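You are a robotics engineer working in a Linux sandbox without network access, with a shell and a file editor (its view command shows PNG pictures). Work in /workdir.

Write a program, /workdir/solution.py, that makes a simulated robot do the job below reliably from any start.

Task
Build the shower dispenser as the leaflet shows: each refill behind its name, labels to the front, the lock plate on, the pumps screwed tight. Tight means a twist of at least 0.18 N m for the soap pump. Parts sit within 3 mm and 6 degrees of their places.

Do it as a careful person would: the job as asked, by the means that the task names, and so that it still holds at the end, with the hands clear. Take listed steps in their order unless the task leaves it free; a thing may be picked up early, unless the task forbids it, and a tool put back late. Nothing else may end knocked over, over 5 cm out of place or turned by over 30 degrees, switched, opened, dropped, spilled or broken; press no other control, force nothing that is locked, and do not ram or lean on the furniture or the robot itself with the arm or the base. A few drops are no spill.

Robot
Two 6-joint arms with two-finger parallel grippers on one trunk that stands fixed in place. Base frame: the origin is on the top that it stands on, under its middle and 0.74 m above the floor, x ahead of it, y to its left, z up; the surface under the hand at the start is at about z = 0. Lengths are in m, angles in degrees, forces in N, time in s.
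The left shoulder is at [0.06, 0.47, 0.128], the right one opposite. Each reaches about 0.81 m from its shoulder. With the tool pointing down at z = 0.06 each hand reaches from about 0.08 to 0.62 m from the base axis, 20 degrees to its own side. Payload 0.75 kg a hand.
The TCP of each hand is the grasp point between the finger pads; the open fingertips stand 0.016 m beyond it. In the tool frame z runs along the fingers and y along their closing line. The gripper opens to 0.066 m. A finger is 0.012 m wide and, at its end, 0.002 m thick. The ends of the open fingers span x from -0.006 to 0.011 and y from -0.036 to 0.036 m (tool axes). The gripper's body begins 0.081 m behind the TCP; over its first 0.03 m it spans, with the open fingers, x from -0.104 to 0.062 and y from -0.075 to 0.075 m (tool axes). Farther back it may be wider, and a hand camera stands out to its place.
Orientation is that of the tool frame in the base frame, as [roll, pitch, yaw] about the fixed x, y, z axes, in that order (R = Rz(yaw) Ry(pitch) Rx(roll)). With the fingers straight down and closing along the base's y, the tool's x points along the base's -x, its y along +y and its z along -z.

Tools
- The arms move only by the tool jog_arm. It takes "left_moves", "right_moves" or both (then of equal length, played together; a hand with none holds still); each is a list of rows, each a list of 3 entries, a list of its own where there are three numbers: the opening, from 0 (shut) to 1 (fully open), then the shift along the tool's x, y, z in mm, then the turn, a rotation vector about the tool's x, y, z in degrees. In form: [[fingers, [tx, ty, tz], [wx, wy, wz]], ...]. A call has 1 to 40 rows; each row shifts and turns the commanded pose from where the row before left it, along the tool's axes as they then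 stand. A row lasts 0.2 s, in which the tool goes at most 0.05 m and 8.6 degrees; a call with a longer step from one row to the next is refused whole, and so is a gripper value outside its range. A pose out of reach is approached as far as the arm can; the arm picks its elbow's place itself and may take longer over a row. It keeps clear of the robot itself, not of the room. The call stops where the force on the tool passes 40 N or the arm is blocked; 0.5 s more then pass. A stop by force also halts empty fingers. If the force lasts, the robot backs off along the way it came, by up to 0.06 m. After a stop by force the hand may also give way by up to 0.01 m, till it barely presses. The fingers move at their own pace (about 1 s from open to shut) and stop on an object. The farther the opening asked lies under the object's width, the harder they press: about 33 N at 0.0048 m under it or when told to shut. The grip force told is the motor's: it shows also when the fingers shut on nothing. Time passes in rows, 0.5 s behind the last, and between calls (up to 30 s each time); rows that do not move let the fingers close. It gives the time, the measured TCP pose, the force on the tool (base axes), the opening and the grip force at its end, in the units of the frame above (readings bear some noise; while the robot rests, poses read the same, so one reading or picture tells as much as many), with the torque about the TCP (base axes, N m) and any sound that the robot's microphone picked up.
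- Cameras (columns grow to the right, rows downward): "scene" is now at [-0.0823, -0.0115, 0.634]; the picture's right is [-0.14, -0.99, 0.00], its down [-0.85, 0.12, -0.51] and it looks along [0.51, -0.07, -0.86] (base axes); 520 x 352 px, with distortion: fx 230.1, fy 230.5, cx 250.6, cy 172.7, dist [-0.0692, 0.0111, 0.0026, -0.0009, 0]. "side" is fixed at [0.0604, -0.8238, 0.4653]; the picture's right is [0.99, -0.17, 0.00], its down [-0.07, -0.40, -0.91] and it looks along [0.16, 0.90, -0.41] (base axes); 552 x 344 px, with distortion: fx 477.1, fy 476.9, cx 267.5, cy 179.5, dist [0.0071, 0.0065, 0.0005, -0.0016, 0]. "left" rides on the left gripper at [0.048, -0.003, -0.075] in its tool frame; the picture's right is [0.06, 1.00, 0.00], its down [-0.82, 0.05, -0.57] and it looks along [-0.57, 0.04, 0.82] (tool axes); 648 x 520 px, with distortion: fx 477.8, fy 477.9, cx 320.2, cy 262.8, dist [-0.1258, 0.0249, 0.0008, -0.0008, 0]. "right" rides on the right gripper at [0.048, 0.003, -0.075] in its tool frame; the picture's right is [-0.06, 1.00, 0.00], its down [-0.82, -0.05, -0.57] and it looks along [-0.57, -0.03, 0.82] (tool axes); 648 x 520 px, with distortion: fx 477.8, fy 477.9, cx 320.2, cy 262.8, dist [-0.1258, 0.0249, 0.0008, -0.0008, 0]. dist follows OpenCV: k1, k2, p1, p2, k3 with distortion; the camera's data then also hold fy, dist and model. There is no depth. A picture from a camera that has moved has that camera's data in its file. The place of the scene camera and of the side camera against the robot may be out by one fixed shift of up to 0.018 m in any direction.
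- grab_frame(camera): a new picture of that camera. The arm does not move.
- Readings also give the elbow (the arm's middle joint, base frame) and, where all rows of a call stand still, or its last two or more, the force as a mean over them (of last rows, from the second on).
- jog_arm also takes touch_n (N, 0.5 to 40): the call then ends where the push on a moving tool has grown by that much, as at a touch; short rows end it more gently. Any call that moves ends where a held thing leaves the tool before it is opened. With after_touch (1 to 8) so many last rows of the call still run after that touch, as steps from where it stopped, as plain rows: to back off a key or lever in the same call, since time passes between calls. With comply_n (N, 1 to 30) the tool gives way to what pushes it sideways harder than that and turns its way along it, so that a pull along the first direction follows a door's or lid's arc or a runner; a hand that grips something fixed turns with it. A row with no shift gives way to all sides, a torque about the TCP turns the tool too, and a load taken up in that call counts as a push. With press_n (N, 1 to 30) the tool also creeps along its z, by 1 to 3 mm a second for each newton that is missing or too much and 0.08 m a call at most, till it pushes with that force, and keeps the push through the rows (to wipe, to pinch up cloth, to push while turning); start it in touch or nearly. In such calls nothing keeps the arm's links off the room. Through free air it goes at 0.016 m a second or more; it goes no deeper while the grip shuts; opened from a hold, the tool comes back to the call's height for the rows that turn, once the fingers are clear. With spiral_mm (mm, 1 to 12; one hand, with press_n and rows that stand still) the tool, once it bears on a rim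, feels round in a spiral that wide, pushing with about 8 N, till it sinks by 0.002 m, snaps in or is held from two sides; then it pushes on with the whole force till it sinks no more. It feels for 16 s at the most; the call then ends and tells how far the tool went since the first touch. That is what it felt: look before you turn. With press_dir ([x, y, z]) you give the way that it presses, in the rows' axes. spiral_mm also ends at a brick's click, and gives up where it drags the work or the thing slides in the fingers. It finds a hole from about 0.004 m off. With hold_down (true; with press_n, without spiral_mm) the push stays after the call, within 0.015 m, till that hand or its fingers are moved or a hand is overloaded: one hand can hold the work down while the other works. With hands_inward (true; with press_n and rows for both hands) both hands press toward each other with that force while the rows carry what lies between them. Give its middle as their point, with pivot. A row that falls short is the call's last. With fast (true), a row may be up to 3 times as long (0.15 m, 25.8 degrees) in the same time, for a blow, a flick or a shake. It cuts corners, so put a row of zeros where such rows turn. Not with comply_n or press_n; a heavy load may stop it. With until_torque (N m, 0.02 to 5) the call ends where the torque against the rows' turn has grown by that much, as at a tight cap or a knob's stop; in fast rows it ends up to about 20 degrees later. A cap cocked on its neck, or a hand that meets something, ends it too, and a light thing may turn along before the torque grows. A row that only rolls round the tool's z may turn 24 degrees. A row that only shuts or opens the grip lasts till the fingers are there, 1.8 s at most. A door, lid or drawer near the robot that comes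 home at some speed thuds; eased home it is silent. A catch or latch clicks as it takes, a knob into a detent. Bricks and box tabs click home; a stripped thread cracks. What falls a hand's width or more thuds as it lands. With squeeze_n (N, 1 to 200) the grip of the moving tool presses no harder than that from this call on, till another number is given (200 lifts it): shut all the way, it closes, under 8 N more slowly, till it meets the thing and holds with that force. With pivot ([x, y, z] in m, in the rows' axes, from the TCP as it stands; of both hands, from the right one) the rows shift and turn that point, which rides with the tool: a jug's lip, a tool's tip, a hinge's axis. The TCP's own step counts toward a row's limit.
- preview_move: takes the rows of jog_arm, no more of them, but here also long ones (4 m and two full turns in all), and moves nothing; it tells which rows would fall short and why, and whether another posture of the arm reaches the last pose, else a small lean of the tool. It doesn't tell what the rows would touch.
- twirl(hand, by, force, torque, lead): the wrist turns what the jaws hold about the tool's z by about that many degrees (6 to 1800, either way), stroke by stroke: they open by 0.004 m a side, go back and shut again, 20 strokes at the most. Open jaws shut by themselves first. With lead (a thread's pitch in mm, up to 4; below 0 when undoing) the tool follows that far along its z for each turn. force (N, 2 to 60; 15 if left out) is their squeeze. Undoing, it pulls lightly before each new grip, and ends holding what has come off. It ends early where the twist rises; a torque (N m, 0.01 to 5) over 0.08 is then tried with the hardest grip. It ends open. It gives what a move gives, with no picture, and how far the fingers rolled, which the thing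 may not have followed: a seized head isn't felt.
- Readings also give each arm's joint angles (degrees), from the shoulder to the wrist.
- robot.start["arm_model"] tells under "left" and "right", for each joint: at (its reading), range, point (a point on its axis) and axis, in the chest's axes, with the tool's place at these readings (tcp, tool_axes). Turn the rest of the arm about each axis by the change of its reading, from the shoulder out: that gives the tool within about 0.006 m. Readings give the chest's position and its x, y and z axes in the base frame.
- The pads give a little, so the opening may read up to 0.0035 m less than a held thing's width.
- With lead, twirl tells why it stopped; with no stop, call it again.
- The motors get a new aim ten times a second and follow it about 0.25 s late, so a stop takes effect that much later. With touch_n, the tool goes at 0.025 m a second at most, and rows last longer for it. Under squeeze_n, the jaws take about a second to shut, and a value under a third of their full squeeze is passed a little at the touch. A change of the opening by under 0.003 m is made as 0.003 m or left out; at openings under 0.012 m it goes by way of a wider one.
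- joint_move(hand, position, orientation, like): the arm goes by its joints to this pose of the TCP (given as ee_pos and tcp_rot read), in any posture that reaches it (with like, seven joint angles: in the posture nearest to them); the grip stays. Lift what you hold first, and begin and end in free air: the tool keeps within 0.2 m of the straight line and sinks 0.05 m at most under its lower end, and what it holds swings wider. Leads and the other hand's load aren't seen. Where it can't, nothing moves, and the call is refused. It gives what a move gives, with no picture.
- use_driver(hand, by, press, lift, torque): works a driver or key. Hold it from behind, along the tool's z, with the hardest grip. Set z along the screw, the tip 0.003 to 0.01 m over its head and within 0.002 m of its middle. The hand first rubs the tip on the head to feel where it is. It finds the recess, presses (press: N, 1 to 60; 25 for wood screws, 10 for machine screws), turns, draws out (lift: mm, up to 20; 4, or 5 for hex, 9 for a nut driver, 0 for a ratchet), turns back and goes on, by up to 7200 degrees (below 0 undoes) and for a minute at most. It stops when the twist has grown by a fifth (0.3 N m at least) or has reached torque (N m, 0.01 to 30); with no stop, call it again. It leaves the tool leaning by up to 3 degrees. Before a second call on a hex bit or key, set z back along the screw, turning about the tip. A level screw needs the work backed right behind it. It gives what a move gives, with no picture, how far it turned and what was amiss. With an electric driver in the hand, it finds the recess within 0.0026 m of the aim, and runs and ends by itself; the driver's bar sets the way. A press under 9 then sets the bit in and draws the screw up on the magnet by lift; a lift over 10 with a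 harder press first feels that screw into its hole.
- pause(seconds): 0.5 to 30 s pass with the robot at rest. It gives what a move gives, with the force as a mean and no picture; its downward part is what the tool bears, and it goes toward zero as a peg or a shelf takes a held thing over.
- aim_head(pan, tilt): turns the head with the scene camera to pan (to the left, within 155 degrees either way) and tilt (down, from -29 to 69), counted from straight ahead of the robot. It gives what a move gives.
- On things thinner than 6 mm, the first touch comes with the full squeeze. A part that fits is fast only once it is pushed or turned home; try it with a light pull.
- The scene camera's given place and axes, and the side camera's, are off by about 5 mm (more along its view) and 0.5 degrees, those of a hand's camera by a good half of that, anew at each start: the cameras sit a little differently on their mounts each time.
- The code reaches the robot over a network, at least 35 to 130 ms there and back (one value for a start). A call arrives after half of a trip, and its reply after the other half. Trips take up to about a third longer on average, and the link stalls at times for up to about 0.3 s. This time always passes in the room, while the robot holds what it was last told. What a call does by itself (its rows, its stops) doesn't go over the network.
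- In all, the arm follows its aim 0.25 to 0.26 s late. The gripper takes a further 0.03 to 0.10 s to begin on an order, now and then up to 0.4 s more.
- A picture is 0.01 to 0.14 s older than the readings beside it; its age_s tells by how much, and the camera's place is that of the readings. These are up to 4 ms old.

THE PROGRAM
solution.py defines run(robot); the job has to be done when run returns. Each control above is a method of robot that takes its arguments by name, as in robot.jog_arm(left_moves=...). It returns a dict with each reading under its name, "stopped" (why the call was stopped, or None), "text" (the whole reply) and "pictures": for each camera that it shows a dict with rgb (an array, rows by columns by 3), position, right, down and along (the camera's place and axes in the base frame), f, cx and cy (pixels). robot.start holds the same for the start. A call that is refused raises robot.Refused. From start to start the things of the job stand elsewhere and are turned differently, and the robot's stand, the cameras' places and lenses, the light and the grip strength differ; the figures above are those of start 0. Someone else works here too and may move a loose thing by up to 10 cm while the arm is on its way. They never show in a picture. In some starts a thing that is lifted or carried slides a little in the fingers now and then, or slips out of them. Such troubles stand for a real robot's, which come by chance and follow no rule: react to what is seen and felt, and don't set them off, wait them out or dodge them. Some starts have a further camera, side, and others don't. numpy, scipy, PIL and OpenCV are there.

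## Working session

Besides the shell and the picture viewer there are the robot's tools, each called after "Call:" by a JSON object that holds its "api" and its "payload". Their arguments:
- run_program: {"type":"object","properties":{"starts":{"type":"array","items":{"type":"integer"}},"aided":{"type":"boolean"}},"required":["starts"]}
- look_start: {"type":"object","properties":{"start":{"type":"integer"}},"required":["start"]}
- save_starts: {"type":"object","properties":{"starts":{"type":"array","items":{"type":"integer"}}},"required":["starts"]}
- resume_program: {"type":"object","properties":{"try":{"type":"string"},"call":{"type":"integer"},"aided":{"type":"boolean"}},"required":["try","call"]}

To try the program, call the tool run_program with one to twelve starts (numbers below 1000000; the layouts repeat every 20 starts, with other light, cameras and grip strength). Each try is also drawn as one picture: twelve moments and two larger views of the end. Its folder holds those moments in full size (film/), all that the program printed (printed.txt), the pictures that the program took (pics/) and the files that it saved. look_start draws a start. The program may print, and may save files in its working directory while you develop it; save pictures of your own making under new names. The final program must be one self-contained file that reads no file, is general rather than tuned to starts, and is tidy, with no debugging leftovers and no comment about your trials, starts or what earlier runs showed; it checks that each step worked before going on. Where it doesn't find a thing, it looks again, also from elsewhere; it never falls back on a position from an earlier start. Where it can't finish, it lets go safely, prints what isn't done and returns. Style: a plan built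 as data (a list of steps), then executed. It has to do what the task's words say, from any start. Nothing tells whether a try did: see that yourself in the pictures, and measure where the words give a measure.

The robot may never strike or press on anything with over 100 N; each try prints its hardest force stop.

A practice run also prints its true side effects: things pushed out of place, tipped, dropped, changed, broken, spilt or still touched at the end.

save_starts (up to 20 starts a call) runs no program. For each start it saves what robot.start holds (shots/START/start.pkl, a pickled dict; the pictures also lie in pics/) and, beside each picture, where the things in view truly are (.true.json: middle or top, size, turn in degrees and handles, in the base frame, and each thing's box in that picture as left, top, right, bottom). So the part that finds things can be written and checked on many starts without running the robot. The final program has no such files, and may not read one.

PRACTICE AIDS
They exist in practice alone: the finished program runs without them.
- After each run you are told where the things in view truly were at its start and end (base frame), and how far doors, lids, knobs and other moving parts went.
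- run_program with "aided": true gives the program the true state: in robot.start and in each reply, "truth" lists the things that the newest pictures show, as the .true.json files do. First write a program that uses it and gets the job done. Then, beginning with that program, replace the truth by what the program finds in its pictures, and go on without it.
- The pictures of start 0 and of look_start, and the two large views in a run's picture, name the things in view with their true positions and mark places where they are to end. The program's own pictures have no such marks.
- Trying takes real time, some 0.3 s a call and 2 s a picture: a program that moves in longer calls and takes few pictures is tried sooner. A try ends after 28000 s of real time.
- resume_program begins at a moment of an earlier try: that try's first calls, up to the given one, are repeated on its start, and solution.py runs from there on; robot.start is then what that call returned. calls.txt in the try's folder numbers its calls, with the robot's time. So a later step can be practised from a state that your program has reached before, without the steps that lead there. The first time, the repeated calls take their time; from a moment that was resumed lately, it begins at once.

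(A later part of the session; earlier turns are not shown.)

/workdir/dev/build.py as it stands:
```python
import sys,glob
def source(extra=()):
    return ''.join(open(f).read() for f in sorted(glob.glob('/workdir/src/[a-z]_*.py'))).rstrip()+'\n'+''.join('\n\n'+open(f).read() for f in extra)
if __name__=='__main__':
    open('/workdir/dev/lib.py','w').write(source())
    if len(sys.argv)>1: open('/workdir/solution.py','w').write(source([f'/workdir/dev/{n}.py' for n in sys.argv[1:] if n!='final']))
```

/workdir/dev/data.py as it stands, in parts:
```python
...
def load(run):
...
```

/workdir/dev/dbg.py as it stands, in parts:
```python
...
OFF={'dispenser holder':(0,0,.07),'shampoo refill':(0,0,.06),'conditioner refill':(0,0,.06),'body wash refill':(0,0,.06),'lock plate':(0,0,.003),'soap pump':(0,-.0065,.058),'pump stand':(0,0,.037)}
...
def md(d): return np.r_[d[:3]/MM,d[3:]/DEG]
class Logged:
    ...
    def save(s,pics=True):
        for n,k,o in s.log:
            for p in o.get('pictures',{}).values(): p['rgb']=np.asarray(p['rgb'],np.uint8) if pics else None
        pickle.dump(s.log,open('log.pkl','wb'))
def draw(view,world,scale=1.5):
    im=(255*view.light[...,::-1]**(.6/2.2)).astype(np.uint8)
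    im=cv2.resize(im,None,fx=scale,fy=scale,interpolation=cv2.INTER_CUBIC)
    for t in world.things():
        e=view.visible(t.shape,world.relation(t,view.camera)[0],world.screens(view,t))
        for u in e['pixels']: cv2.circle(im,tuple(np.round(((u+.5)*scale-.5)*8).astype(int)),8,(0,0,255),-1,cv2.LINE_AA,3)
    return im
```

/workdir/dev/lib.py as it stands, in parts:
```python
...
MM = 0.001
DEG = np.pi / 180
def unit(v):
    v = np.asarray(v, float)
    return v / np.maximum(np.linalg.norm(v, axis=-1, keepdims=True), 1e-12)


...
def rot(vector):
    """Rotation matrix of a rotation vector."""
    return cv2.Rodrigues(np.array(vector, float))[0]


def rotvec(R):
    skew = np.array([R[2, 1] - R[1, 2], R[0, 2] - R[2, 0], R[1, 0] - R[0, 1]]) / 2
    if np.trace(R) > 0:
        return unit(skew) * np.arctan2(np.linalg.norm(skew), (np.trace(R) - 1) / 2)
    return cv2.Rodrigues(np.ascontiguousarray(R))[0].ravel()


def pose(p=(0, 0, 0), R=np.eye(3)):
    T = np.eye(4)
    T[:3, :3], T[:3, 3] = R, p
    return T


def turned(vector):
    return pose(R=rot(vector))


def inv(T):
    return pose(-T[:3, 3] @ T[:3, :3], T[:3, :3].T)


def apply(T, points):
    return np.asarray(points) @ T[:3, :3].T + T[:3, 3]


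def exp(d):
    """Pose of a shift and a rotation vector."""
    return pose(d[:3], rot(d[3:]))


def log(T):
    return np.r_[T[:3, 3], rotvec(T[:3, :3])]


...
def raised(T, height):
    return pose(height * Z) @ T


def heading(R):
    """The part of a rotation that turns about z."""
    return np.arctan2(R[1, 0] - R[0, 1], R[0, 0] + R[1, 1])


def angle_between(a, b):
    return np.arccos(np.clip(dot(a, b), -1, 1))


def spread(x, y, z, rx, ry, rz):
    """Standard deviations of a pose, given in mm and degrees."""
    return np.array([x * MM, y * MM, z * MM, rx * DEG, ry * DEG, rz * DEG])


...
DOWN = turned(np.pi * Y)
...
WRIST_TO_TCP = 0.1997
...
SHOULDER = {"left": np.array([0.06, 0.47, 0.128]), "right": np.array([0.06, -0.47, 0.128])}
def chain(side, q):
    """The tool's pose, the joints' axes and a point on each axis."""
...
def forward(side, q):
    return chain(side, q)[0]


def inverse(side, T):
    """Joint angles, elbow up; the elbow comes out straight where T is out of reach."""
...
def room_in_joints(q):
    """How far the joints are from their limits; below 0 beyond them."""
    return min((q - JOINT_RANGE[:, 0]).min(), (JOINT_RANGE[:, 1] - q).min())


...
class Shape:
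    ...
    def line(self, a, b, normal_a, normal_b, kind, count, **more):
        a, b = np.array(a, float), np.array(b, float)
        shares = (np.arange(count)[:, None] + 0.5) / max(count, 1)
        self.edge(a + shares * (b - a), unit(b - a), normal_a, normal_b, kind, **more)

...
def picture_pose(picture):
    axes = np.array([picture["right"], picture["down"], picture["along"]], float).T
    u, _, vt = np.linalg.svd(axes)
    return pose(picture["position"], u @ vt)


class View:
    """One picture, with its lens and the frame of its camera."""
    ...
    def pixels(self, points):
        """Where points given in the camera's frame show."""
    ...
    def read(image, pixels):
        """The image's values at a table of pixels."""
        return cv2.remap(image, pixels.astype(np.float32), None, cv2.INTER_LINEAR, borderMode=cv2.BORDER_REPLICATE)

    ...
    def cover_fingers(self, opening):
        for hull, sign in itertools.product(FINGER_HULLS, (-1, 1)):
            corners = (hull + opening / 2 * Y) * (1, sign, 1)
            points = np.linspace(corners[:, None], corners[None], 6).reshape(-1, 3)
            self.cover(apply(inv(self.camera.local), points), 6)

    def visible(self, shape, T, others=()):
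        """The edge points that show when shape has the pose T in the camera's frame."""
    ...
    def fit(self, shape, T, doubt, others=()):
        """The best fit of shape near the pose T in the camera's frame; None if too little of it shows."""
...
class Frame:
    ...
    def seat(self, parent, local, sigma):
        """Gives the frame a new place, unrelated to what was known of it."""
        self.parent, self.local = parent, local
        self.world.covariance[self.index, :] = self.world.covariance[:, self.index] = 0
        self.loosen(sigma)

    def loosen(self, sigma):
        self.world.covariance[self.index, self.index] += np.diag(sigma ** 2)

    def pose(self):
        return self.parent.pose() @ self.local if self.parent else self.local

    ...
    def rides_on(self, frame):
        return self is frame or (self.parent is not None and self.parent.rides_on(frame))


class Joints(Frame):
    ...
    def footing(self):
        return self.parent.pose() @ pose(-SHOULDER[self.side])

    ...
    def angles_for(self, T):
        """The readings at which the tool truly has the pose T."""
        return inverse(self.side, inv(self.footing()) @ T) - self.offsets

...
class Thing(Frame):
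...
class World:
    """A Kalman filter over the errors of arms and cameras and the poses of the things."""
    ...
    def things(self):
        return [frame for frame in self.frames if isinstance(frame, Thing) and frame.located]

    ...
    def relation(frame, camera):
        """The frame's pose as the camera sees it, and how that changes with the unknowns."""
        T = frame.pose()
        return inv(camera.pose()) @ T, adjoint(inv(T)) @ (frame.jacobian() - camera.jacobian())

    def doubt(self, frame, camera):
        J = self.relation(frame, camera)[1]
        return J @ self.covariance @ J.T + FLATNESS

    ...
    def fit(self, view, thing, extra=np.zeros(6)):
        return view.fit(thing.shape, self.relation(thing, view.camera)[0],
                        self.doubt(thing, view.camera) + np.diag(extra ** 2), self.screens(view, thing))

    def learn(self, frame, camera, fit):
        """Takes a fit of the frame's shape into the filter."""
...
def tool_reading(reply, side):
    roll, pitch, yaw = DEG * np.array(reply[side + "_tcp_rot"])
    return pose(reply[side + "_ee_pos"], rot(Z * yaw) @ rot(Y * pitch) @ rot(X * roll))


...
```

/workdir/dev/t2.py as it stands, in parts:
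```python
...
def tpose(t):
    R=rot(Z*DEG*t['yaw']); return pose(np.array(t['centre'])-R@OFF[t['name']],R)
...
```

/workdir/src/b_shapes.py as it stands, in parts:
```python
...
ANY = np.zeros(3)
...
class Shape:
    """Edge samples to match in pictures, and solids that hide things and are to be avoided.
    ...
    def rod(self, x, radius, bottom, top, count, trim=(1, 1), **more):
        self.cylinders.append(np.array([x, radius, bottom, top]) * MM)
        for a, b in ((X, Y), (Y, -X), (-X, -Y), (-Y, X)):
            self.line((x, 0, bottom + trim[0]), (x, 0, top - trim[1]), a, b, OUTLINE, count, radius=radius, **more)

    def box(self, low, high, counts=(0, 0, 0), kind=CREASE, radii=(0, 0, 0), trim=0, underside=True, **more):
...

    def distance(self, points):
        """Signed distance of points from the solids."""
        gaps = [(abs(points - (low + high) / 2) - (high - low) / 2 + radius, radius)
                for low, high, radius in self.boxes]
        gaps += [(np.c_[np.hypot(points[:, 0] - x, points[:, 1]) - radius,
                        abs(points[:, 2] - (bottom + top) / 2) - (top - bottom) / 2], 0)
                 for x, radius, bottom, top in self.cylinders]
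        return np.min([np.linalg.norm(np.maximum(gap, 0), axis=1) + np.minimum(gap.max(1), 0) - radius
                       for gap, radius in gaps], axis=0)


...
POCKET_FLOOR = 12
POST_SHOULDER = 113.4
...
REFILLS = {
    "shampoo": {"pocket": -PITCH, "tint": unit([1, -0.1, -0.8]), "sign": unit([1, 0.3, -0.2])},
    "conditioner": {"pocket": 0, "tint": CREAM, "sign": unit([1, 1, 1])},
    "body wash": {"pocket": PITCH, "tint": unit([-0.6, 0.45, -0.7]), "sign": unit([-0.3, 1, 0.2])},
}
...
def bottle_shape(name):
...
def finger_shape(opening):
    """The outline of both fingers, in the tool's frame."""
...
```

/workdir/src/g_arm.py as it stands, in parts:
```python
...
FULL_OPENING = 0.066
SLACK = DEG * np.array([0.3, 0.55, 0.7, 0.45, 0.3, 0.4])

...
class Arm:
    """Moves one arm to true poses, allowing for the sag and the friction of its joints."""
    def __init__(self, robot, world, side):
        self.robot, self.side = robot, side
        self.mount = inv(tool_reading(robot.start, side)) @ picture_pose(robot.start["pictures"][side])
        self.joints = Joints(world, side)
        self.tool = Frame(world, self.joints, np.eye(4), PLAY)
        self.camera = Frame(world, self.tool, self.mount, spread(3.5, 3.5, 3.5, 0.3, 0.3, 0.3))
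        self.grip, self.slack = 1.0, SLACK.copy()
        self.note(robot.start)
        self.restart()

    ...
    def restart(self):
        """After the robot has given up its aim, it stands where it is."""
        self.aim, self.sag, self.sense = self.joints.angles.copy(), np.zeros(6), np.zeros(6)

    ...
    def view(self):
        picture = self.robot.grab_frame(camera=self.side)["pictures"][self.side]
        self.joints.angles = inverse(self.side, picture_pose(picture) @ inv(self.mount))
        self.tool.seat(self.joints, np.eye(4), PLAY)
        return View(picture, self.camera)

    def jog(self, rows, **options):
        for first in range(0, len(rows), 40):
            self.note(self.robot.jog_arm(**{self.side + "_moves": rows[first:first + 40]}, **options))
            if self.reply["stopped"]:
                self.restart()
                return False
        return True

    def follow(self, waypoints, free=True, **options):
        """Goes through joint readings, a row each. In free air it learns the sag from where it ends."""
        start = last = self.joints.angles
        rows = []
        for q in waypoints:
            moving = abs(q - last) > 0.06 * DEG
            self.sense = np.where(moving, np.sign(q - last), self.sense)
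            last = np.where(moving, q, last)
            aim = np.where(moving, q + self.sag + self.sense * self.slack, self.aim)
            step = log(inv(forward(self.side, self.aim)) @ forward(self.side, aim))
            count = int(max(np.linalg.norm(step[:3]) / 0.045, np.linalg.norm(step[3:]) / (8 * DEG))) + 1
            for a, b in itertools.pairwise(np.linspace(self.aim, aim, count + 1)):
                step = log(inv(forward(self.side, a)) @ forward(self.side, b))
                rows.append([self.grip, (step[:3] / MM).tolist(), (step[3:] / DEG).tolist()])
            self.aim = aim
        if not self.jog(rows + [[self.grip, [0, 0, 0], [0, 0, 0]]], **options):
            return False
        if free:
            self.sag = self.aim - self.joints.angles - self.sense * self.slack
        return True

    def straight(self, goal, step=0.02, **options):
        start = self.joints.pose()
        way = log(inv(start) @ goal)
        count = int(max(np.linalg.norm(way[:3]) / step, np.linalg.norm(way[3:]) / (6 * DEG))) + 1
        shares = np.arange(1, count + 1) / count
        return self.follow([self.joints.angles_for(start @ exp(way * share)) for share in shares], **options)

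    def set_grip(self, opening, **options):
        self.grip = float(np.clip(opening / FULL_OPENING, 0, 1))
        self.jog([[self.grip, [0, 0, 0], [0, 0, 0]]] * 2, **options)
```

```bash
cd /workdir; cat > dev/t4.py <<'E'
from t2 import *
L=pickle.load(open('/workdir/runs/006_start0/log.pkl','rb')); ims=[]
g=33
B=[((-28,-77,-112),(20,77,-76)),((15,-14,-100),(62,14,-70)),((-35,-24,-215),(25,24,-112)),((-106,-24,-155),(-35,24,-98))]
for i,(n,k,o) in enumerate(L):
    if 'left_ee_pos' in o: last=o
    if n=='grab_frame' and k['camera']=='side':
        p=o['pictures']['side']; v=View(p,None); A=inv(picture_pose(p))@tool_reading(last,'right')
        im=cv2.resize((255*(p['rgb'][...,::-1]/255.)**.6).astype(np.uint8)[:200,180:480],None,fx=3,fy=3,interpolation=cv2.INTER_CUBIC)
        tips=v.pixels(apply(A,np.array([[4,g,16],[4,-g,16]])*MM)); tp=(tips-[180,0]+.5)*3
        real=np.array([[[407,340],[435,378]],[[378,357],[483,385]],[[382,358],[505,350]],[[400,388],[470,362]]][len(ims)]).mean(0); sh=real-tp.mean(0); print(sh/3)
        def px(P): return ((v.pixels(apply(A,np.array(P)*MM))-[180,0]+.5)*3+sh).round().astype(int)
        for lo,hi in B:
            C=np.array(list(itertools.product(*zip(lo,hi)))); U=px(C)
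            for a,b in itertools.combinations(range(8),2):
                if (C[a]!=C[b]).sum()==1: cv2.line(im,tuple(U[a]),tuple(U[b]),(0,0,255),1)
        for s in (-1,1):
            R=[[(9,g,16),(9,g+2,16),(-1,g+2,16),(-1,g,16)],[(20,g+6,-46),(20,g+31,-46),(-28,g+31,-46),(-28,g+6,-46)],[(12,g+8,-81),(12,g+31,-81),(-28,g+31,-81),(-28,g+8,-81)]]
            U=px(np.array(R)*[1,s,1]); cv2.polylines(im,list(U.astype(np.int32)),True,(0,255,0)); cv2.polylines(im,list(U.transpose(1,0,2).astype(np.int32).copy()),False,(0,255,0))
        ims.append(im)
cv2.imwrite('/workdir/tmp/a.png',np.vstack([np.hstack(ims[:2]),np.hstack(ims[2:])]))
import json
for n in range(20):
    T={}
    for c in ('scene','side'):
        j=json.load(open(f'/workdir/shots/{n}/pics/000_{c}.true.json')); j=j if isinstance(j,list) else j.get('things',j)
        for t in j: T[t['name']]=t
    H=tpose(T['dispenser holder']); lf=T['leaflet']; Lf=pose(np.array(lf['centre'])*[1,1,0],rot(Z*lf['yaw']*DEG))
    pk=apply(H,[[-.08,0,0],[0,0,0],[.08,0,0]]); pk=pk[np.argsort(-pk[:,1])]
    gap=lambda P:apply(inv(Lf),P)[:,1].max()
    print(n,'leaf',np.array(lf['centre'][:2]),lf['yaw'],np.array(lf['size']),'holder y in leaf',round(gap(apply(H,[[-.145,-.042,0],[.145,.042,0],[-.145,.042,0],[.145,-.042,0]])),3),'L',np.linalg.norm((pk-SHOULDER['left'])[:,:2],axis=1),'R',np.linalg.norm((pk-SHOULDER['right'])[:,:2],axis=1),'plate',[round(np.linalg.norm((T['lock plate']['centre']-SHOULDER[s])[:2]),2) for s in SHOULDER],round(T['dispenser holder']['yaw']))
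E
cd dev; python t4.py
```

```text
[ -2.04 -10.25]
[-1.84 -9.64]
[-1.53 -9.13]
[ -1.35 -10.52]
0 leaf [ 0.54 -0.06] -87.0 [0.42 0.19 0.27] holder y in leaf -0.127 L [0.56 0.62 0.69] R [0.55 0.48 0.41] plate [np.float64(0.59), np.float64(0.38)] 81
1 leaf [0.64 0.04] -95.0 [0.42 0.19 0.27] holder y in leaf -0.142 L [0.56 0.64 0.71] R [0.57 0.52 0.48] plate [np.float64(0.59), np.float64(0.41)] 105
2 leaf [0.53 0.06] -89.0 [0.42 0.19 0.27] holder y in leaf -0.151 L [0.48 0.56 0.64] R [0.55 0.49 0.44] plate [np.float64(0.51), np.float64(0.44)] -69
3 leaf [ 0.57 -0.1 ] -84.0 [0.42 0.19 0.27] holder y in leaf -0.144 L [0.59 0.66 0.74] R [0.54 0.49 0.44] plate [np.float64(0.56), np.float64(0.42)] -85
4 leaf [0.61 0.16] -86.0 [0.42 0.19 0.27] holder y in leaf -0.16 L [0.52 0.57 0.63] R [0.64 0.56 0.49] plate [np.float64(0.47), np.float64(0.51)] -104
5 leaf [0.47 0.05] -93.0 [0.42 0.19 0.27] holder y in leaf -0.146 L [0.44 0.5  0.56] R [0.59 0.51 0.43] plate [np.float64(0.45), np.float64(0.49)] 72
6 leaf [ 0.62 -0.11] -94.0 [0.42 0.19 0.27] holder y in leaf -0.225 L [0.56 0.62 0.69] R [0.56 0.49 0.42] plate [np.float64(0.52), np.float64(0.49)] -96
7 leaf [ 0.62 -0.04] -88.0 [0.42 0.19 0.27] holder y in leaf -0.191 L [0.48 0.55 0.63] R [0.62 0.57 0.51] plate [np.float64(0.5), np.float64(0.5)] 103
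8 leaf [0.6  0.16] -80.0 [0.42 0.19 0.27] holder y in leaf -0.166 L [0.48 0.54 0.6 ] R [0.66 0.59 0.52] plate [np.float64(0.4), np.float64(0.59)] -95
9 leaf [0.59 0.12] -85.0 [0.42 0.19 0.27] holder y in leaf -0.205 L [0.45 0.51 0.57] R [0.64 0.57 0.49] plate [np.float64(0.42), np.float64(0.54)] 83
10 leaf [ 0.59 -0.03] -83.0 [0.42 0.19 0.27] holder y in leaf -0.16 L [0.51 0.56 0.62] R [0.6  0.52 0.44] plate [np.float64(0.48), np.float64(0.48)] -109
11 leaf [0.61 0.01] -79.0 [0.42 0.19 0.27] holder y in leaf -0.19 L [0.53 0.6  0.67] R [0.58 0.51 0.45] plate [np.float64(0.5), np.float64(0.48)] -90
12 leaf [ 0.65 -0.02] -87.0 [0.42 0.19 0.27] holder y in leaf -0.223 L [0.55 0.61 0.68] R [0.58 0.51 0.45] plate [np.float64(0.52), np.float64(0.45)] -94
13 leaf [0.61 0.06] -89.0 [0.42 0.19 0.27] holder y in leaf -0.146 L [0.57 0.63 0.69] R [0.61 0.54 0.47] plate [np.float64(0.53), np.float64(0.47)] 82
14 leaf [ 0.62 -0.07] -101.0 [0.42 0.19 0.27] holder y in leaf -0.147 L [0.56 0.64 0.71] R [0.56 0.5  0.45] plate [np.float64(0.56), np.float64(0.42)] -82
15 leaf [0.55 0.1 ] -96.0 [0.42 0.19 0.27] holder y in leaf -0.205 L [0.42 0.48 0.55] R [0.64 0.56 0.49] plate [np.float64(0.52), np.float64(0.44)] 87
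16 leaf [ 0.58 -0.01] -87.0 [0.42 0.19 0.27] holder y in leaf -0.227 L [0.49 0.57 0.64] R [0.56 0.5  0.43] plate [np.float64(0.54), np.float64(0.43)] 94
17 leaf [ 0.54 -0.19] -82.0 [0.42 0.19 0.27] holder y in leaf -0.169 L [0.52 0.59 0.67] R [0.53 0.47 0.4 ] plate [np.float64(0.57), np.float64(0.4)] 92
18 leaf [0.57 0.04] -93.0 [0.42 0.19 0.27] holder y in leaf -0.138 L [0.49 0.57 0.65] R [0.57 0.52 0.47] plate [np.float64(0.53), np.float64(0.43)] -68
19 leaf [0.61 0.  ] -91.0 [0.42 0.19 0.27] holder y in leaf -0.19 L [0.51 0.57 0.64] R [0.63 0.56 0.5 ] plate [np.float64(0.51), np.float64(0.52)] 89
```

View /workdir/tmp/a.png

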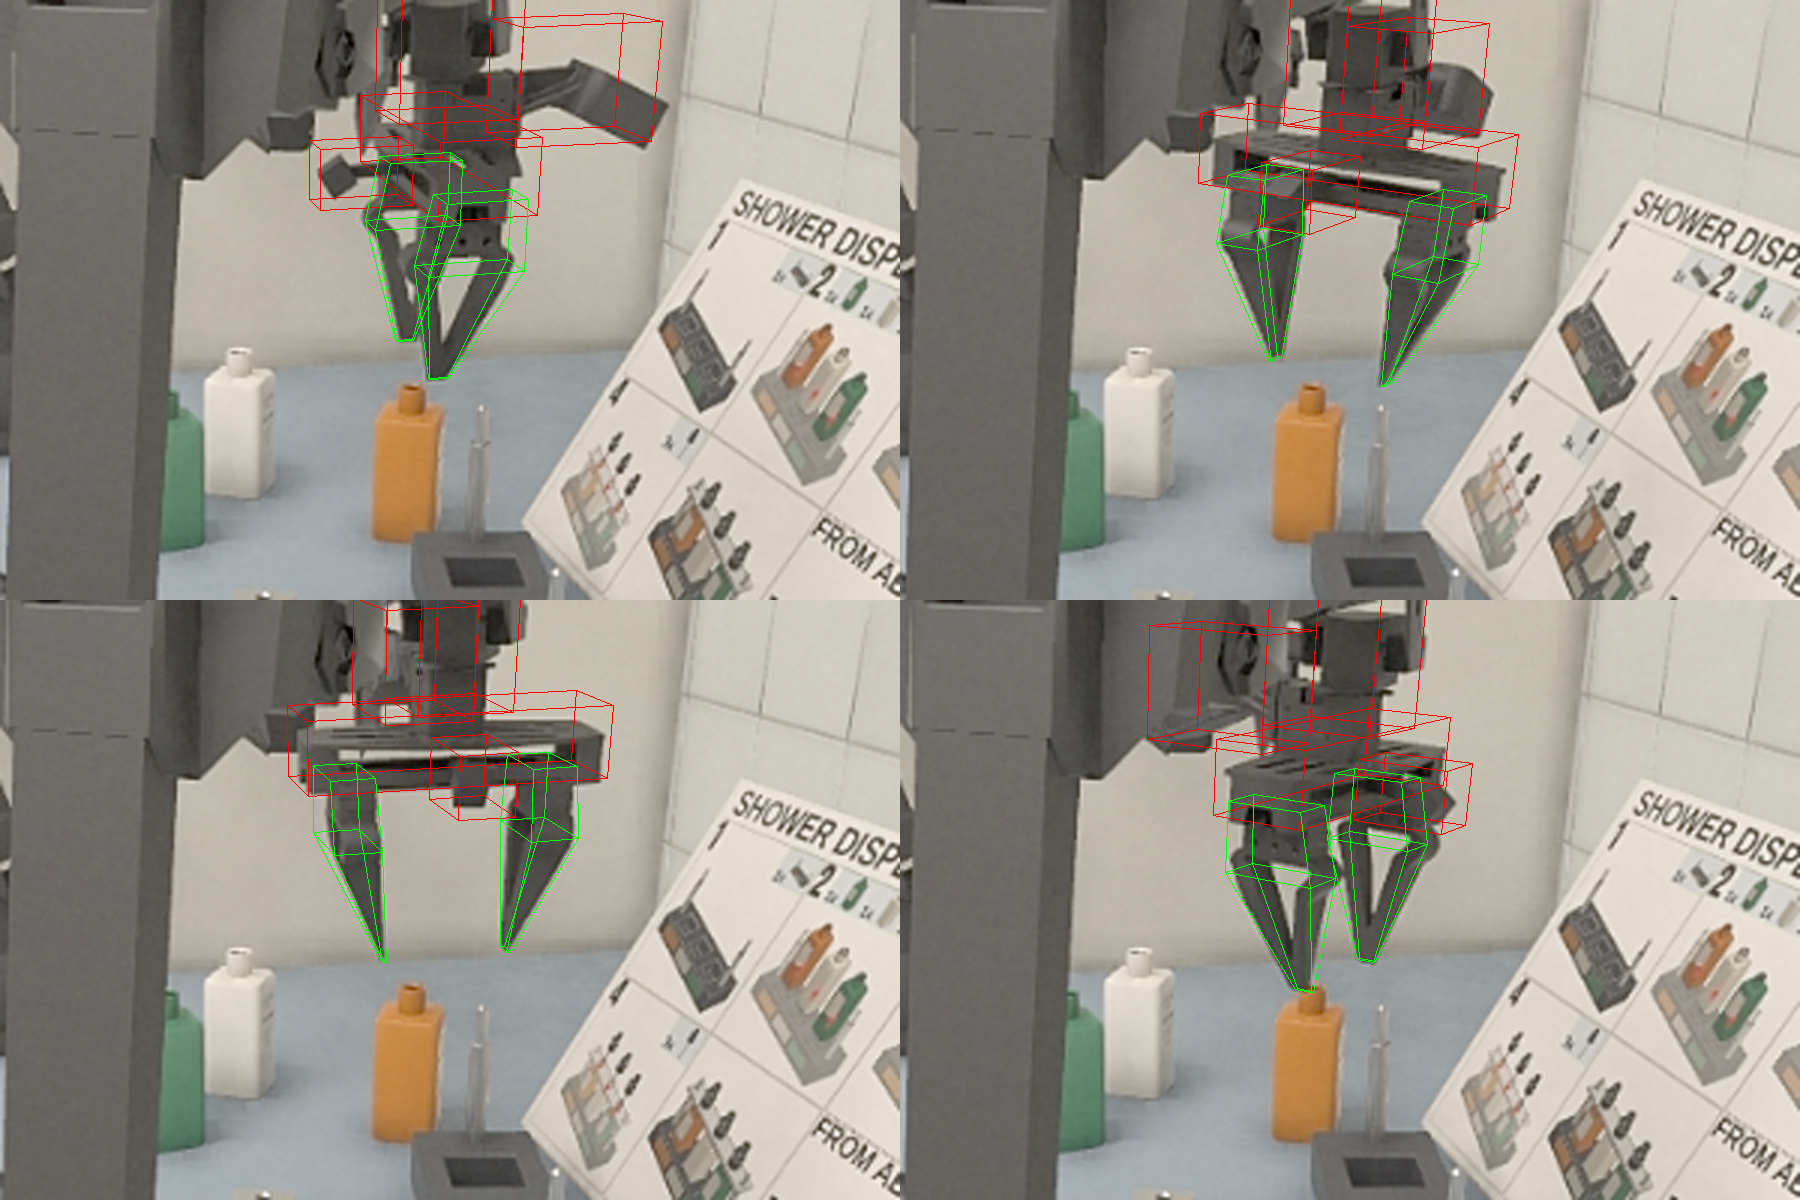

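```bash
cd /workdir/src
cat >> b_shapes.py <<'E'
def plain_shape(boxes=(), rods=()):
    shape = Shape(ANY)
    for low, high in boxes:
        shape.box(low, high)
    for x, radius, bottom, top in rods:
        shape.rod(x, radius, bottom, top, 0)
    return shape


def balls_in_box(low, high, radius):
    """Balls (x, y, z, radius; m) that fill a box given in mm."""
    ticks = [np.linspace(a + radius, b - radius, int(np.ceil((b - a - 2 * radius) / (1.5 * radius))) + 1)
             if b - a > 2 * radius else [(a + b) / 2] for a, b in zip(low, high)]
    return MM * np.array([(*point, radius) for point in itertools.product(*ticks)])


def finger_balls(opening):
    balls = []
    for z in (15, 10, 5, 0, -6, -13, -21, -30, -40, -52, -66):
        share = min((16 - z) / 58, 1)
        inner, outer = 6 * share, 2 + 27 * share
        radius = max((outer - inner) / 2, 1.5)
        balls.append(balls_in_box((-1 - 26 * share, inner, z), (9 + 11 * share, outer, z), radius))
    balls = np.vstack(balls) + (0, opening / 2, 0, 0)
    return np.r_[balls, balls * (1, -1, 1, 1)]


HAND_BALLS = np.vstack([balls_in_box((-26, -77, -112), (18, 77, -76), 18),
                        balls_in_box((15, -14, -98), (62, 14, -70), 14),
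                        balls_in_box((-36, -28, -225), (26, 28, -105), 29),
                        balls_in_box((-108, -24, -142), (-30, 24, -97), 20)])
CARRIED_BALLS = {
    "bottle": np.r_[balls_in_box((-24.5, -24.5, 0), (24.5, 24.5, 100), 10), [[0, 0, 0.11, 0.011]]],
    "plate": balls_in_box((-141, -22, -1), (141, 22, 7), 5),
    "pump": np.r_[balls_in_box((-3, -3, 0), (3, 3, 78), 3), balls_in_box((-15, -15, 75), (15, 15, 116), 10),
                  balls_in_box((-4, -30, 108), (4, -9, 116), 4)],
}


E
cat > f_plan.py <<'E'
# ---------------------------------------------------------------- finding grasps and routes

PAD = np.array([0.002, 0, 0.008])
WIDTH = {"bottle": 0.0478, "plate": 0.0414, "pump": 0.0308}
WRIST_REACH = 0.596


def clearance(arm, poses, opening, carried=None, ignore=()):
    """For each pose of the tool, the least gap between the arm with what it carries and the room.

    carried is a thing and its pose in the tool's frame.
    """
    balls = [finger_balls(opening), HAND_BALLS]
    if carried:
        own = CARRIED_BALLS[carried[0].kind]
        balls.append(np.c_[apply(carried[1], own[:, :3]), own[:, 3]])
        ignore = (*ignore, carried[0])
    balls = np.vstack(balls)
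    points = []
    for T in poses:
        shoulder, _, elbow, wrist = chain(arm.side, inverse(arm.side, T))[2][:4]
        points.append(np.r_[apply(T, balls[:, :3]), np.linspace(shoulder, elbow, 7)[3:], np.linspace(elbow, wrist, 8)])
    points = np.array(points)
    radii = np.broadcast_to(np.r_[balls[:, 3], np.full(12, 0.036)], points.shape[:2])
    gaps = np.minimum(points[..., 2] - radii, 0.08)
    for thing in arm.world.things():
        if thing not in ignore and not thing.rides_on(arm.tool):
            local = apply(inv(thing.pose()), points)
            near = thing.shape.near(local, 0.08)
            if near.any():
                gaps[near] = np.minimum(gaps[near], thing.shape.distance(local[near]) - radii[near])
    return gaps.min(1)


def joint_room(arm, poses):
    return min(room_in_joints(arm.joints.angles_for(T)) for T in poses)


def sweep(side, start, goal, turns=0):
    """Poses from start to goal: the wrist swings round the shoulder, the tool turns about the vertical."""
    ends = []
    for T in (start, goal):
        x, y, z = T[:3, 3] - WRIST_TO_TCP * T[:3, 2] - SHOULDER[side]
        ends.append(np.array([np.arctan2(y, x), np.hypot(x, y), z]))
    yaw = heading(goal[:3, :3] @ start[:3, :3].T)
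    lean = rotvec(rot(-Z * yaw) @ goal[:3, :3] @ start[:3, :3].T)
    yaw += 2 * np.pi * turns
    way = ends[1] - ends[0]
    length = np.linalg.norm(way * (max(ends[0][1], ends[1][1]) + 0.1, 1, 1))
    count = int(max(length / 0.025, np.hypot(yaw, 1.5 * np.linalg.norm(lean)) / (7 * DEG))) + 1
    poses = []
    for share in np.arange(1, count + 1) / count:
        azimuth, out, height = ends[0] + share * way
        R = rot(Z * yaw * share) @ rot(lean * share) @ start[:3, :3]
        wrist = SHOULDER[side] + (out * np.cos(azimuth), out * np.sin(azimuth), height)
        poses.append(pose(wrist + WRIST_TO_TCP * R[:, 2], R))
    return poses


def overhead(side, T, height, swing=0):
    """The pose T brought up to a height, swung round the shoulder and drawn in where it is out of reach."""
    T = raised(T, max(height - T[2, 3], 0))
    wrist = T[:3, 3] - WRIST_TO_TCP * T[:3, 2] - SHOULDER[side]
    out = min(np.hypot(*wrist[:2]), np.sqrt(max(WRIST_REACH ** 2 - wrist[2] ** 2, 0.04)))
    shift = rot(Z * swing) @ unit(wrist * (1, 1, 0)) * out - wrist * (1, 1, 0)
    return pose(shift) @ T


def route(arm, start, goal, opening, carried=None, margins=(0.025, 0.012, 0.004)):
    """Legs of poses that lead from start to goal clear of everything; None if there are none."""
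    ends = clearance(arm, [start, goal], opening, carried)
    first = arm.joints.angles_for(start)
    spare = min(room_in_joints(first), 0) - 2 * DEG
    routes = []
    for swing, rise in itertools.product((0, 0.15, -0.15), (None, 0, 0.04, 0.08, 0.12, 0.17)):
        stops = [start, goal]
        if rise is not None:
            height = max(start[2, 3], goal[2, 3]) + rise
            stops[1:1] = [overhead(arm.side, start, height), overhead(arm.side, goal, height, swing)]
        elif swing:
            continue
        for turns in (0, 1, -1):
            legs = [sweep(arm.side, a, b, turns * (i == len(stops) // 2 - 1))
                    for i, (a, b) in enumerate(itertools.pairwise(stops))]
            poses = sum(legs, [])
            angles = np.array([first] + [arm.joints.angles_for(T) for T in poses])
            if min(map(room_in_joints, angles)) > spare and abs(np.diff(angles, axis=0)).max() < 30 * DEG:
                break
        else:
            continue
        gaps = clearance(arm, poses, opening, carried)
        eased = [np.linalg.norm([T[:3, 3] - end[:3, 3] for T in poses], axis=1) * 0.2 + gap - 0.002
                 for end, gap in zip((start, goal), ends)]
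        margin = np.where(gaps < np.minimum(*eased), gaps, np.inf).min()
        if margin >= margins[0]:
            return legs
        routes.append((margin, legs))
    return next((legs for least in margins for margin, legs in routes if margin >= least), None)


def grasp_at(point, azimuth, tilt):
    """The tool's pose that has the pads on a point, turned about z and tilted about the closing line."""
    return pose(point) @ turned(Z * azimuth * DEG) @ DOWN @ turned(Y * tilt * DEG) @ pose(-PAD)


def grasps(kind):
    """The tool's possible poses in a thing's frame, each with a cost."""
    if kind == "bottle":
        choices = itertools.product([0.078], range(0, 360, 90), range(-60, 61, 10))
    elif kind == "plate":
        choices = itertools.product([0.004], (0, 180), range(-40, 41, 10))
    else:
        choices = itertools.product([0.087], range(0, 360, 15), range(-60, 61, 10))
    spout = plain_shape([((-4.3, -28.7, 108.9), (4.3, -9, 115.2))])
    fingers = np.vstack([finger_balls(WIDTH[kind] + more) for more in (0, 0.01, 0.02)])
    for height, azimuth, tilt in choices:
        grasp = grasp_at(height * Z, azimuth, tilt)
        if kind != "pump" or (spout.distance(apply(grasp, fingers[:, :3])) - fingers[:, 3]).min() > 0.005:
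            yield grasp, (tilt / 40) ** 2


E
python - <<'E'
import re
p='/workdir/src/b_shapes.py'; s=open(p).read()
s=s.replace('''    def distance(self, points):''','''    def near(self, points, margin):
        """Which points lie within a margin of the box round all solids."""
        corners = [corner for box in self.boxes for corner in box[:2]]
        corners += [c for x, r, bottom, top in self.cylinders for c in ((x - r, -r, bottom), (x + r, r, top))]
        return ((points > np.min(corners, 0) - margin) & (points < np.max(corners, 0) + margin)).all(-1)

    def distance(self, points):''')
open(p,'w').write(s)
p='/workdir/src/g_arm.py'; s=open(p).read()
s=s[:s.index('    def follow(')]+'''    def follow(self, waypoints, free=True, **options):
        """Goes through joint readings, a row each. In free air it learns the sag from where it ends."""
        start = last = self.joints.angles
        rows, moved = [], np.zeros(6, bool)
        for q in waypoints:
            moving = abs(q - last) > LEAST_TURN
            moved |= moving
            self.sense = np.where(moving, np.sign(q - last), self.sense)
            last = np.where(moving, q, last)
            aim = np.where(moving, q + self.sag + self.sense * SLACK, self.aim)
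            step = log(inv(forward(self.side, self.aim)) @ forward(self.side, aim))
            count = int(max(np.linalg.norm(step[:3]) / 0.042, np.linalg.norm(step[3:]) / (7.8 * DEG))) + 1
            for a, b in itertools.pairwise(np.linspace(self.aim, aim, count + 1)):
                step = log(inv(forward(self.side, a)) @ forward(self.side, b))
                rows.append([self.grip, (step[:3] / MM).tolist(), (step[3:] / DEG).tolist()])
            self.aim = aim
        if not self.jog(rows + [[self.grip, [0, 0, 0], [0, 0, 0]]], **options):
            return False
        if free:
            gain = 0.9 if abs(last - start).max() > 10 * DEG else 0.6
            self.sag += moved * gain * (self.aim - self.joints.angles - self.sense * SLACK - self.sag)
        return True

    def go(self, poses, **options):
        return self.follow([self.joints.angles_for(T) for T in poses], **options)

    def straight(self, goal, step=0.012, **options):
        start = self.joints.pose()
        way = log(inv(start) @ goal)
        count = int(max(np.linalg.norm(way[:3]) / step, np.linalg.norm(way[3:]) / (5 * DEG))) + 1
        return self.go([start @ exp(way * (i + 1) / count) for i in range(count)], **options)

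    def miss(self, goal, point):
        """How far a point of the tool is from where it would be at the goal."""
        return apply(goal, point) - apply(self.joints.pose(), point)

    def settle(self, goal, point=PAD, tolerance=1.2 * MM, tries=6):
        """Brings a point of the tool to its place; the wrist is left alone while it is nearly right."""
        for _ in range(tries):
            q = self.joints.angles_for(goal)
            calm = (abs(q - self.joints.angles) < 0.6 * DEG) & (np.arange(6) > 2)
            if calm[3:].all() and np.linalg.norm(self.miss(goal, point) * (1, 1, 0.5)) < tolerance:
                break
            q[calm] = self.joints.angles[calm]
            T, axes, points = chain(self.side, q + self.joints.offsets)
            lever = np.cross(axes, apply(T, point) - points)[:3].T
            error = apply(inv(self.joints.footing()) @ goal, point) - apply(T, point)
            q[:3] += np.linalg.solve(lever.T @ lever + 1e-4 * np.eye(3), lever.T @ error)
            self.follow([q])

    def set_grip(self, opening, **options):
        self.grip = float(np.clip(opening / FULL_OPENING, 0, 1))
        self.jog([[self.grip, [0, 0, 0], [0, 0, 0]]] * 2, **options)


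'''
s=s.replace("SLACK = DEG * np.array([0.3, 0.55, 0.7, 0.45, 0.3, 0.4])","SLACK = DEG * np.array([0.25, 0.5, 0.38, 0.17, 0.12, 0.27])\nLEAST_TURN = DEG * np.array([0.04, 0.08, 0.08, 0.15, 0.12, 0.2])")
s=s.replace("self.grip, self.slack = 1.0, SLACK.copy()","self.grip = 1.0").replace("self.robot, self.side = robot, side","self.robot, self.world, self.side = robot, world, side")
open(p,'w').write(s)
E
cat > /workdir/dev/x0.py <<'E'
PARK={s:pose((.16,.36*k,.27))@turned(Z*-k*30*DEG)@DOWN for s,k in (('left',1),('right',-1))}
class Exp:
    def __init__(s,robot):
        s.r=r=Logged(robot); s.w=w=World(); s.A={k:Arm(r,w,k) for k in SHOULDER}; s.T={}; s.pumps=[]; s.n=0
        s.mast=Thing(w,'mast','fixed',plain_shape(rods=[(-10,55,0,700)])); s.mast.located=True
    def init(s):
        for a in s.A.values(): s.travel(a,PARK[a.side])
        s.r.grab_frame(camera='scene'); w=s.w
        for t in s.r.truth:
            n=t['name']
            if n not in OFF: continue
            kind={'dispenser holder':'holder','lock plate':'plate','soap pump':'pump','pump stand':'stand'}.get(n,'bottle')
            sh={'holder':holder_shape,'plate':plate_shape,'pump':pump_shape,'stand':stand_shape}.get(kind,lambda:bottle_shape(n[:-7]))()
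            th=Thing(w,n,kind,sh); th.located=True
            th.seat(None,tpose(t),spread(1,1,.2,.1,.1,1) if kind!='pump' else spread(2,2,1,2,2,2))
            if kind=='pump': s.pumps.append(th)
            else: s.T[n[:-7] if kind=='bottle' else kind]=th
        for a in s.A.values():
            v=a.view(); f=v.fit(finger_shape(a.opening),w.relation(a.tool,a.camera)[0],w.doubt(a.tool,a.camera)); print('fingers',f['score']); w.learn(a.tool,a.camera,f)
    def travel(s,a,T,carried=None):
        legs=route(a,a.pose(),T,a.opening,carried)
        if legs is None: raise RuntimeError('no route')
        for l in legs: a.go(l)
    def look(s,a,tag=''):
        v=a.view(); v.cover_fingers(a.opening); w=s.w; out=[]
        for t in sorted(w.things(),key=lambda t:-len(v.visible(t.shape,w.relation(t,v.camera)[0])['points']) if t.kind!='fixed' else 0):
            if t.kind=='fixed': continue
            f=w.fit(v,t)
            if f:
                ok=f['score']>.5 and f['count']>30 and f['surprise']<40; out.append('%s %d %.2f %.0f%s'%(t.name[:7],f['count'],f['score'],f['surprise'],'' if ok else '!'))
                if ok: w.learn(t,v.camera,f)
        print('#%d look'%(len(s.r.log)-1),a.side,tag,' | '.join(out))
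        s.mast.located=False; cv2.imwrite('v%03d.png'%(len(s.r.log)-1),draw(v,w,1)); s.mast.located=True
    def true(s,th):
        ts=[t for t in s.r.truth if t['name']==th.name]
        if not ts: return None
        t=min(ts,key=lambda t:np.linalg.norm(np.array(t['centre'])-apply(th.pose(),OFF[th.name]))); return t
    def cmp(s,th):
        t=s.true(th)
        if t: print('    ',th.name,'true',np.array(t['centre'])/MM,t['yaw'],t['tilt'],'est-true',(apply(th.pose(),OFF[th.name])-t['centre'])/MM,'yaw %.1f tilt %.1f'%(heading(th.pose())/DEG,angle_between(th.pose()[:3,2],Z)/DEG))
    def survey(s,a,things):
        rng=np.random.default_rng(1)
        for th in things:
            for _ in range(500):
                az=rng.uniform(-np.pi,np.pi); R=rot(rng.uniform(0,.5)*np.array([np.cos(az),np.sin(az),0]))@rot(Z*rng.uniform(-np.pi,np.pi))@DOWN[:3,:3]
                T=pose(th.pose()[:3,3]+[0,0,.04]-R@(np.array([.048,0,-.075])+rng.uniform(.2,.3)*np.array([-.4,0,.92])),R)
                if joint_room(a,[T])>5*DEG and clearance(a,[T],.066)[0]>.05 and T[0,3]<.4: break
            s.travel(a,T); s.look(a,th.name)
    def choose(s,arms,th,targets,lift,hover):
        C=[]
        for a in arms:
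            for G,c in grasps(th.kind):
                P=th.pose()@G; pk=[P@pose(-.06*Z),P,raised(P,lift)]; r1=joint_room(a,pk)
                if r1<0: continue
                for Tg in targets:
                    Q=Tg@G; pl=[raised(Q,hover),Q,Q@pose(-.05*Z)]; r2=joint_room(a,pl)
                    if r2>0: C.append((c+sum(max(0,1-r/(20*DEG))**2 for r in (r1,r2)),len(C),a,G,Tg,pk,pl))
        for c,_,a,G,Tg,pk,pl in sorted(C):
            op=min(WIDTH[th.kind]+.018,.066)
            if clearance(a,pk,op,ignore=(th,)).min()<.004 or clearance(a,pl,op,ignore=(th,)).min()<-.002: continue
            if route(a,pk[2],pl[0],WIDTH[th.kind],(th,inv(G))) is None: continue
            print('choose',th.name,a.side,'cost %.2f'%c,'tilt %.0f'%(angle_between(G[:3,2],-Z)/DEG),a.joints.angles_for(pk[1])/DEG,a.joints.angles_for(pl[1])/DEG); return a,G,Tg
        raise RuntimeError('no grasp')
    def F(s,a): return np.array(a.reply[a.side+'_ft_force']),np.array(a.reply[a.side+'_ft_torque'])
    def pick(s,a,th,G,lift,squeeze=200):
        a.set_grip(min(WIDTH[th.kind]+.018,.066)); s.travel(a,th.pose()@G@pose(-.06*Z)); s.look(a,'hover'); s.cmp(th)
        a.straight(th.pose()@G@pose(-.02*Z)); a.settle(th.pose()@G@pose(-.02*Z)); s.look(a,'near'); a.straight(th.pose()@G); a.settle(th.pose()@G); print('  miss',a.miss(th.pose()@G,PAD)/MM)
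        a.set_grip(0,squeeze_n=squeeze); print('  opening',a.opening,a.reply[a.side+'_finger_force'])
        th.seat(a.tool,inv(a.pose())@th.pose(),spread(2,2,2,2,2,2)); s.look(a,'gripped'); s.cmp(th); print('  in hand',md(log(G@th.local)))
        a.straight(raised(a.pose(),lift)); th.loosen(spread(1,1,1,2,2,1)); a.joints.loosen(np.full(6,.1*DEG)); s.look(a,'lifted'); s.cmp(th); print('  in hand',md(log(G@th.local)),a.opening)
    def place(s,a,th,target,hover,tip,depths):
        goal=lambda h:raised(target(),h)@inv(th.local)
        s.travel(a,goal(hover),(th,th.local)); th.loosen(spread(.5,.5,.5,1,1,.5)); s.look(a,'hover'); s.cmp(th)
        pt=apply(th.local,tip); a.settle(goal(hover),pt); s.look(a,'settled'); s.cmp(th); print('  miss',a.miss(goal(hover),pt)/MM,md(log(inv(raised(target(),hover))@th.pose())))
        for h in depths:
            a.straight(goal(h*MM),step=.004,free=False); print('  h',h,'miss',a.miss(goal(h*MM),pt)/MM,*s.F(a),a.opening)
        s.look(a,'down'); s.cmp(th)
    def release(s,a,th,parent,local,sig):
        a.set_grip(WIDTH[th.kind]+.014); th.seat(parent,local,sig); s.T['holder'].loosen(spread(1,1,0,0,0,.5)); s.look(a,'released'); s.cmp(th); a.restart()
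        a.straight(a.pose()@pose(-.05*Z)); s.look(a,'back'); s.cmp(th); s.cmp(s.T['holder']); print('  local',md(log(inv(local)@th.local)))
def first_part(s):
    s.init(); L,R=s.A['left'],s.A['right']; T=s.T; H=T['holder']
    s.survey(R,[T['stand'],H,T['plate'],H]); s.travel(R,PARK['right'])
    s.survey(L,[T['shampoo'],T['plate'],H,T['body wash'],H])
    for n in sorted(REFILLS,key=lambda n:apply(H.pose(),X*REFILLS[n]['pocket']*MM)[1]):
        th=T[n]; loc=pose(np.array([REFILLS[n]['pocket'],0,POCKET_FLOOR])*MM)
        a,G,_=s.choose([L],th,[H.pose()@loc],.03,.04); s.pick(a,th,G,.03)
        s.place(a,th,lambda:H.pose()@loc,.04,np.zeros(3),(30,22,14,6,2,-2,-5)); s.release(a,th,H,loc,spread(1,1,3,1,1,1))
    th=T['plate']; locs=[pose(Z*POST_SHOULDER*MM)@turned(Z*k) for k in (0,np.pi)]
    a,G,Tg=s.choose([L,R],th,[H.pose()@l for l in locs],.03,.036); loc=inv(H.pose())@Tg
    if a is R: s.travel(L,PARK['left'])
    s.pick(a,th,G,.03); s.place(a,th,lambda:H.pose()@loc,.036,np.zeros(3),(28,22,16,10,5,2,-1)); s.release(a,th,H,loc,spread(1,1,3,1,1,1))
    if a is L: s.travel(L,PARK['left'])
E
cat > /workdir/dev/e6.py <<'E'
def run(robot):
    s=Exp(robot)
    try:
        first_part(s); R=s.A['right']; H=s.T['holder']
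        b=min([s.T[n] for n in REFILLS],key=lambda t:t.pose()[1,3]); th=s.pumps[0]; loc=pose(Z*.046)
        a,G,Tg=s.choose([R],th,[b.pose()@loc],.075,.085)
        s.pick(a,th,G,.075); s.place(a,th,lambda:b.pose()@loc,.085,np.zeros(3),(76,68,50,30,15,10,6,3,0,-3,-6))
        s.release(a,th,b,loc,spread(1,1,5,2,2,3))
    except Exception: traceback.print_exc(file=__import__('sys').stdout)
    finally: s.r.save()
E
cd /workdir; python dev/build.py dbg x0 e6
```

```text
(no output)
```

Call:
{"api": "run_program", "payload": {"starts": [5], "aided": true}}

```text
start 5: the program ran to its end; ended at 266 s after 190 calls; force stops 0; side effects: none; picture: runs/008_start5/film.png
truly, at the start (base frame, m): dispenser holder middle [0.24, 0.003, 0.07], turned 72.0 degrees; shampoo refill middle [0.216, 0.25, 0.06], turned 0.0 degrees; conditioner refill middle [0.215, 0.331, 0.06], turned -75.0 degrees; body wash refill middle [0.014, 0.17, 0.06], turned -100.0 degrees; lock plate middle [0.101, 0.018, 0.019], turned -93.0 degrees; soap pump middle [0.08, -0.233, 0.07], turned 6.0 degrees; soap pump middle [0.143, -0.226, 0.07], turned 6.0 degrees; soap pump middle [0.209, -0.219, 0.07], turned 6.0 degrees; leaflet middle [0.467, 0.048, 0.133], turned -93.0 degrees; pump stand middle [0.143, -0.218, 0.037], turned -84.0 degrees; plate rest middle [0.101, 0.018, 0.008], turned -93.0 degrees
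truly, at the end (base frame, m): dispenser holder middle [0.24, 0.003, 0.07], turned 72.0 degrees; shampoo refill middle [0.216, -0.073, 0.074], turned 72.0 degrees; conditioner refill middle [0.24, 0.003, 0.074], turned 72.0 degrees; body wash refill middle [0.266, 0.078, 0.074], turned 72.0 degrees; lock plate middle [0.241, 0.003, 0.117], turned -108.0 degrees; soap pump middle [0.222, -0.075, 0.11], turned 71.0 degrees; soap pump middle [0.144, -0.227, 0.07], turned 7.0 degrees; soap pump middle [0.209, -0.219, 0.07], turned 7.0 degrees; pump stand middle [0.143, -0.218, 0.037], turned -83.0 degrees; plate rest middle [0.101, 0.018, 0.008], turned -93.0 degrees; leaflet middle [0.467, 0.048, 0.133], turned -93.0 degrees
2 -0.42  0.33]
  opening 0.03 28.9
#167 look right gripped dispens 83 0.79 1 | soap pu 60 0.55 1 | pump st 55 0.85 1
     soap pump true [  80. -233.   70.] 8.0 2 est-true [0.09 0.35 0.52] yaw 8.7 tilt 2.3
  in hand [-0.31  0.82  1.2   0.28  0.46  2.5 ]
#169 look right lifted dispens 114 0.67 0 | pump st 88 0.87 2 | soap pu 77 0.53 0 | shampoo 47 0.91 1 | soap pu 33 0.86 3 | lock pl 29 0.97 0!
     soap pump true [  79. -234.  145.] 8.0 3 est-true [0.31 1.03 0.42] yaw 8.3 tilt 2.7
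  in hand [-0.59  0.99  1.07  0.31  0.6   2.57] 0.03
#173 look right hover dispens 78 0.53 3 | shampoo 49 0.82 1 | lock pl 75 0.77 1 | soap pu 77 0.60 0 | conditi 28 0.92 1!
     soap pump true [223. -76. 202.] 71.0 1 est-true [-0.41  0.02  0.44] yaw 71.7 tilt 0.3
#174 look right settled dispens 65 0.57 1 | shampoo 49 0.85 0 | lock pl 74 0.83 1 | soap pu 77 0.60 0 | conditi 28 0.91 2!
     soap pump true [223. -76. 202.] 71.0 1 est-true [-0.51  0.22  0.41] yaw 71.7 tilt 0.2
  miss [-0.61 -0.02  0.65] [ 0.04 -0.71 -0.73  0.22  0.25 -0.17]
  h 76 miss [-0.28 -0.88  0.92] [3.7 9.2 3.1] [-0.05  0.05 -0.06] 0.03
  h 68 miss [ 0.2  -1.23  1.42] [2.8 9.  2.6] [-0.04  0.06 -0.01] 0.03
  h 50 miss [ 0.58 -0.31  1.52] [3.3 8.7 2.7] [-0.07  0.01 -0.03] 0.03
  h 30 miss [-0.06 -0.69 -0.46] [0.5 0.9 2.6] [-0.04  0.13  0.07] 0.03
  h 15 miss [-0.32 -0.98 -0.76] [1.4 0.2 3. ] [-0.09  0.1   0.02] 0.03
  h 10 miss [ 0.06 -0.35 -0.06] [1.3 0.8 2.3] [-0.08  0.1   0.09] 0.03
  h 6 miss [ 0.16 -0.38 -0.37] [0.7 1.5 3.3] [-0.07  0.09  0.04] 0.03
  h 3 miss [ 0.03 -0.8  -1.26] [-0.4  1.5  1.1] [-0.07  0.08 -0.08] 0.03
  h 0 miss [-0.31 -1.38 -0.85] [-0.3  1.1  1.5] [-0.05  0.05 -0.07] 0.03
  h -3 miss [-0.59 -1.56 -1.26] [-0.1  0.3  3.2] [-0.04  0.06 -0.09] 0.03
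  h -6 miss [-0.29 -0.6  -0.87] [0.  0.2 3. ] [-0.11  0.11 -0.02] 0.03
#186 look right down dispens 60 0.38 3! | soap pu 61 0.45 0! | lock pl 38 0.65 2
     soap pump true [223. -75. 113.] 72.0 1 est-true [-0.91  0.33  0.52] yaw 71.9 tilt 0.3
#188 look right released dispens 53 0.45 5! | soap pu 74 0.52 3 | lock pl 34 0.70 1
     soap pump true [222. -75. 110.] 71.0 0 est-true [-0.79  0.13 -0.39] yaw 70.8 tilt 0.2
#190 look right back dispens 66 0.48 1! | shampoo 20 0.74 0! | soap pu 78 0.63 0 | lock pl 44 0.81 1
     soap pump true [222. -75. 110.] 71.0 0 est-true [-0.69  0.1  -0.62] yaw 70.8 tilt 0.2
     dispenser holder true [240.   3.  70.] 72.0 0 est-true [ 0.08  0.59 -0.08] yaw 71.7 tilt 0.0
  local [-0.24  0.41 -8.77 -0.02  0.29 -1.18]
```

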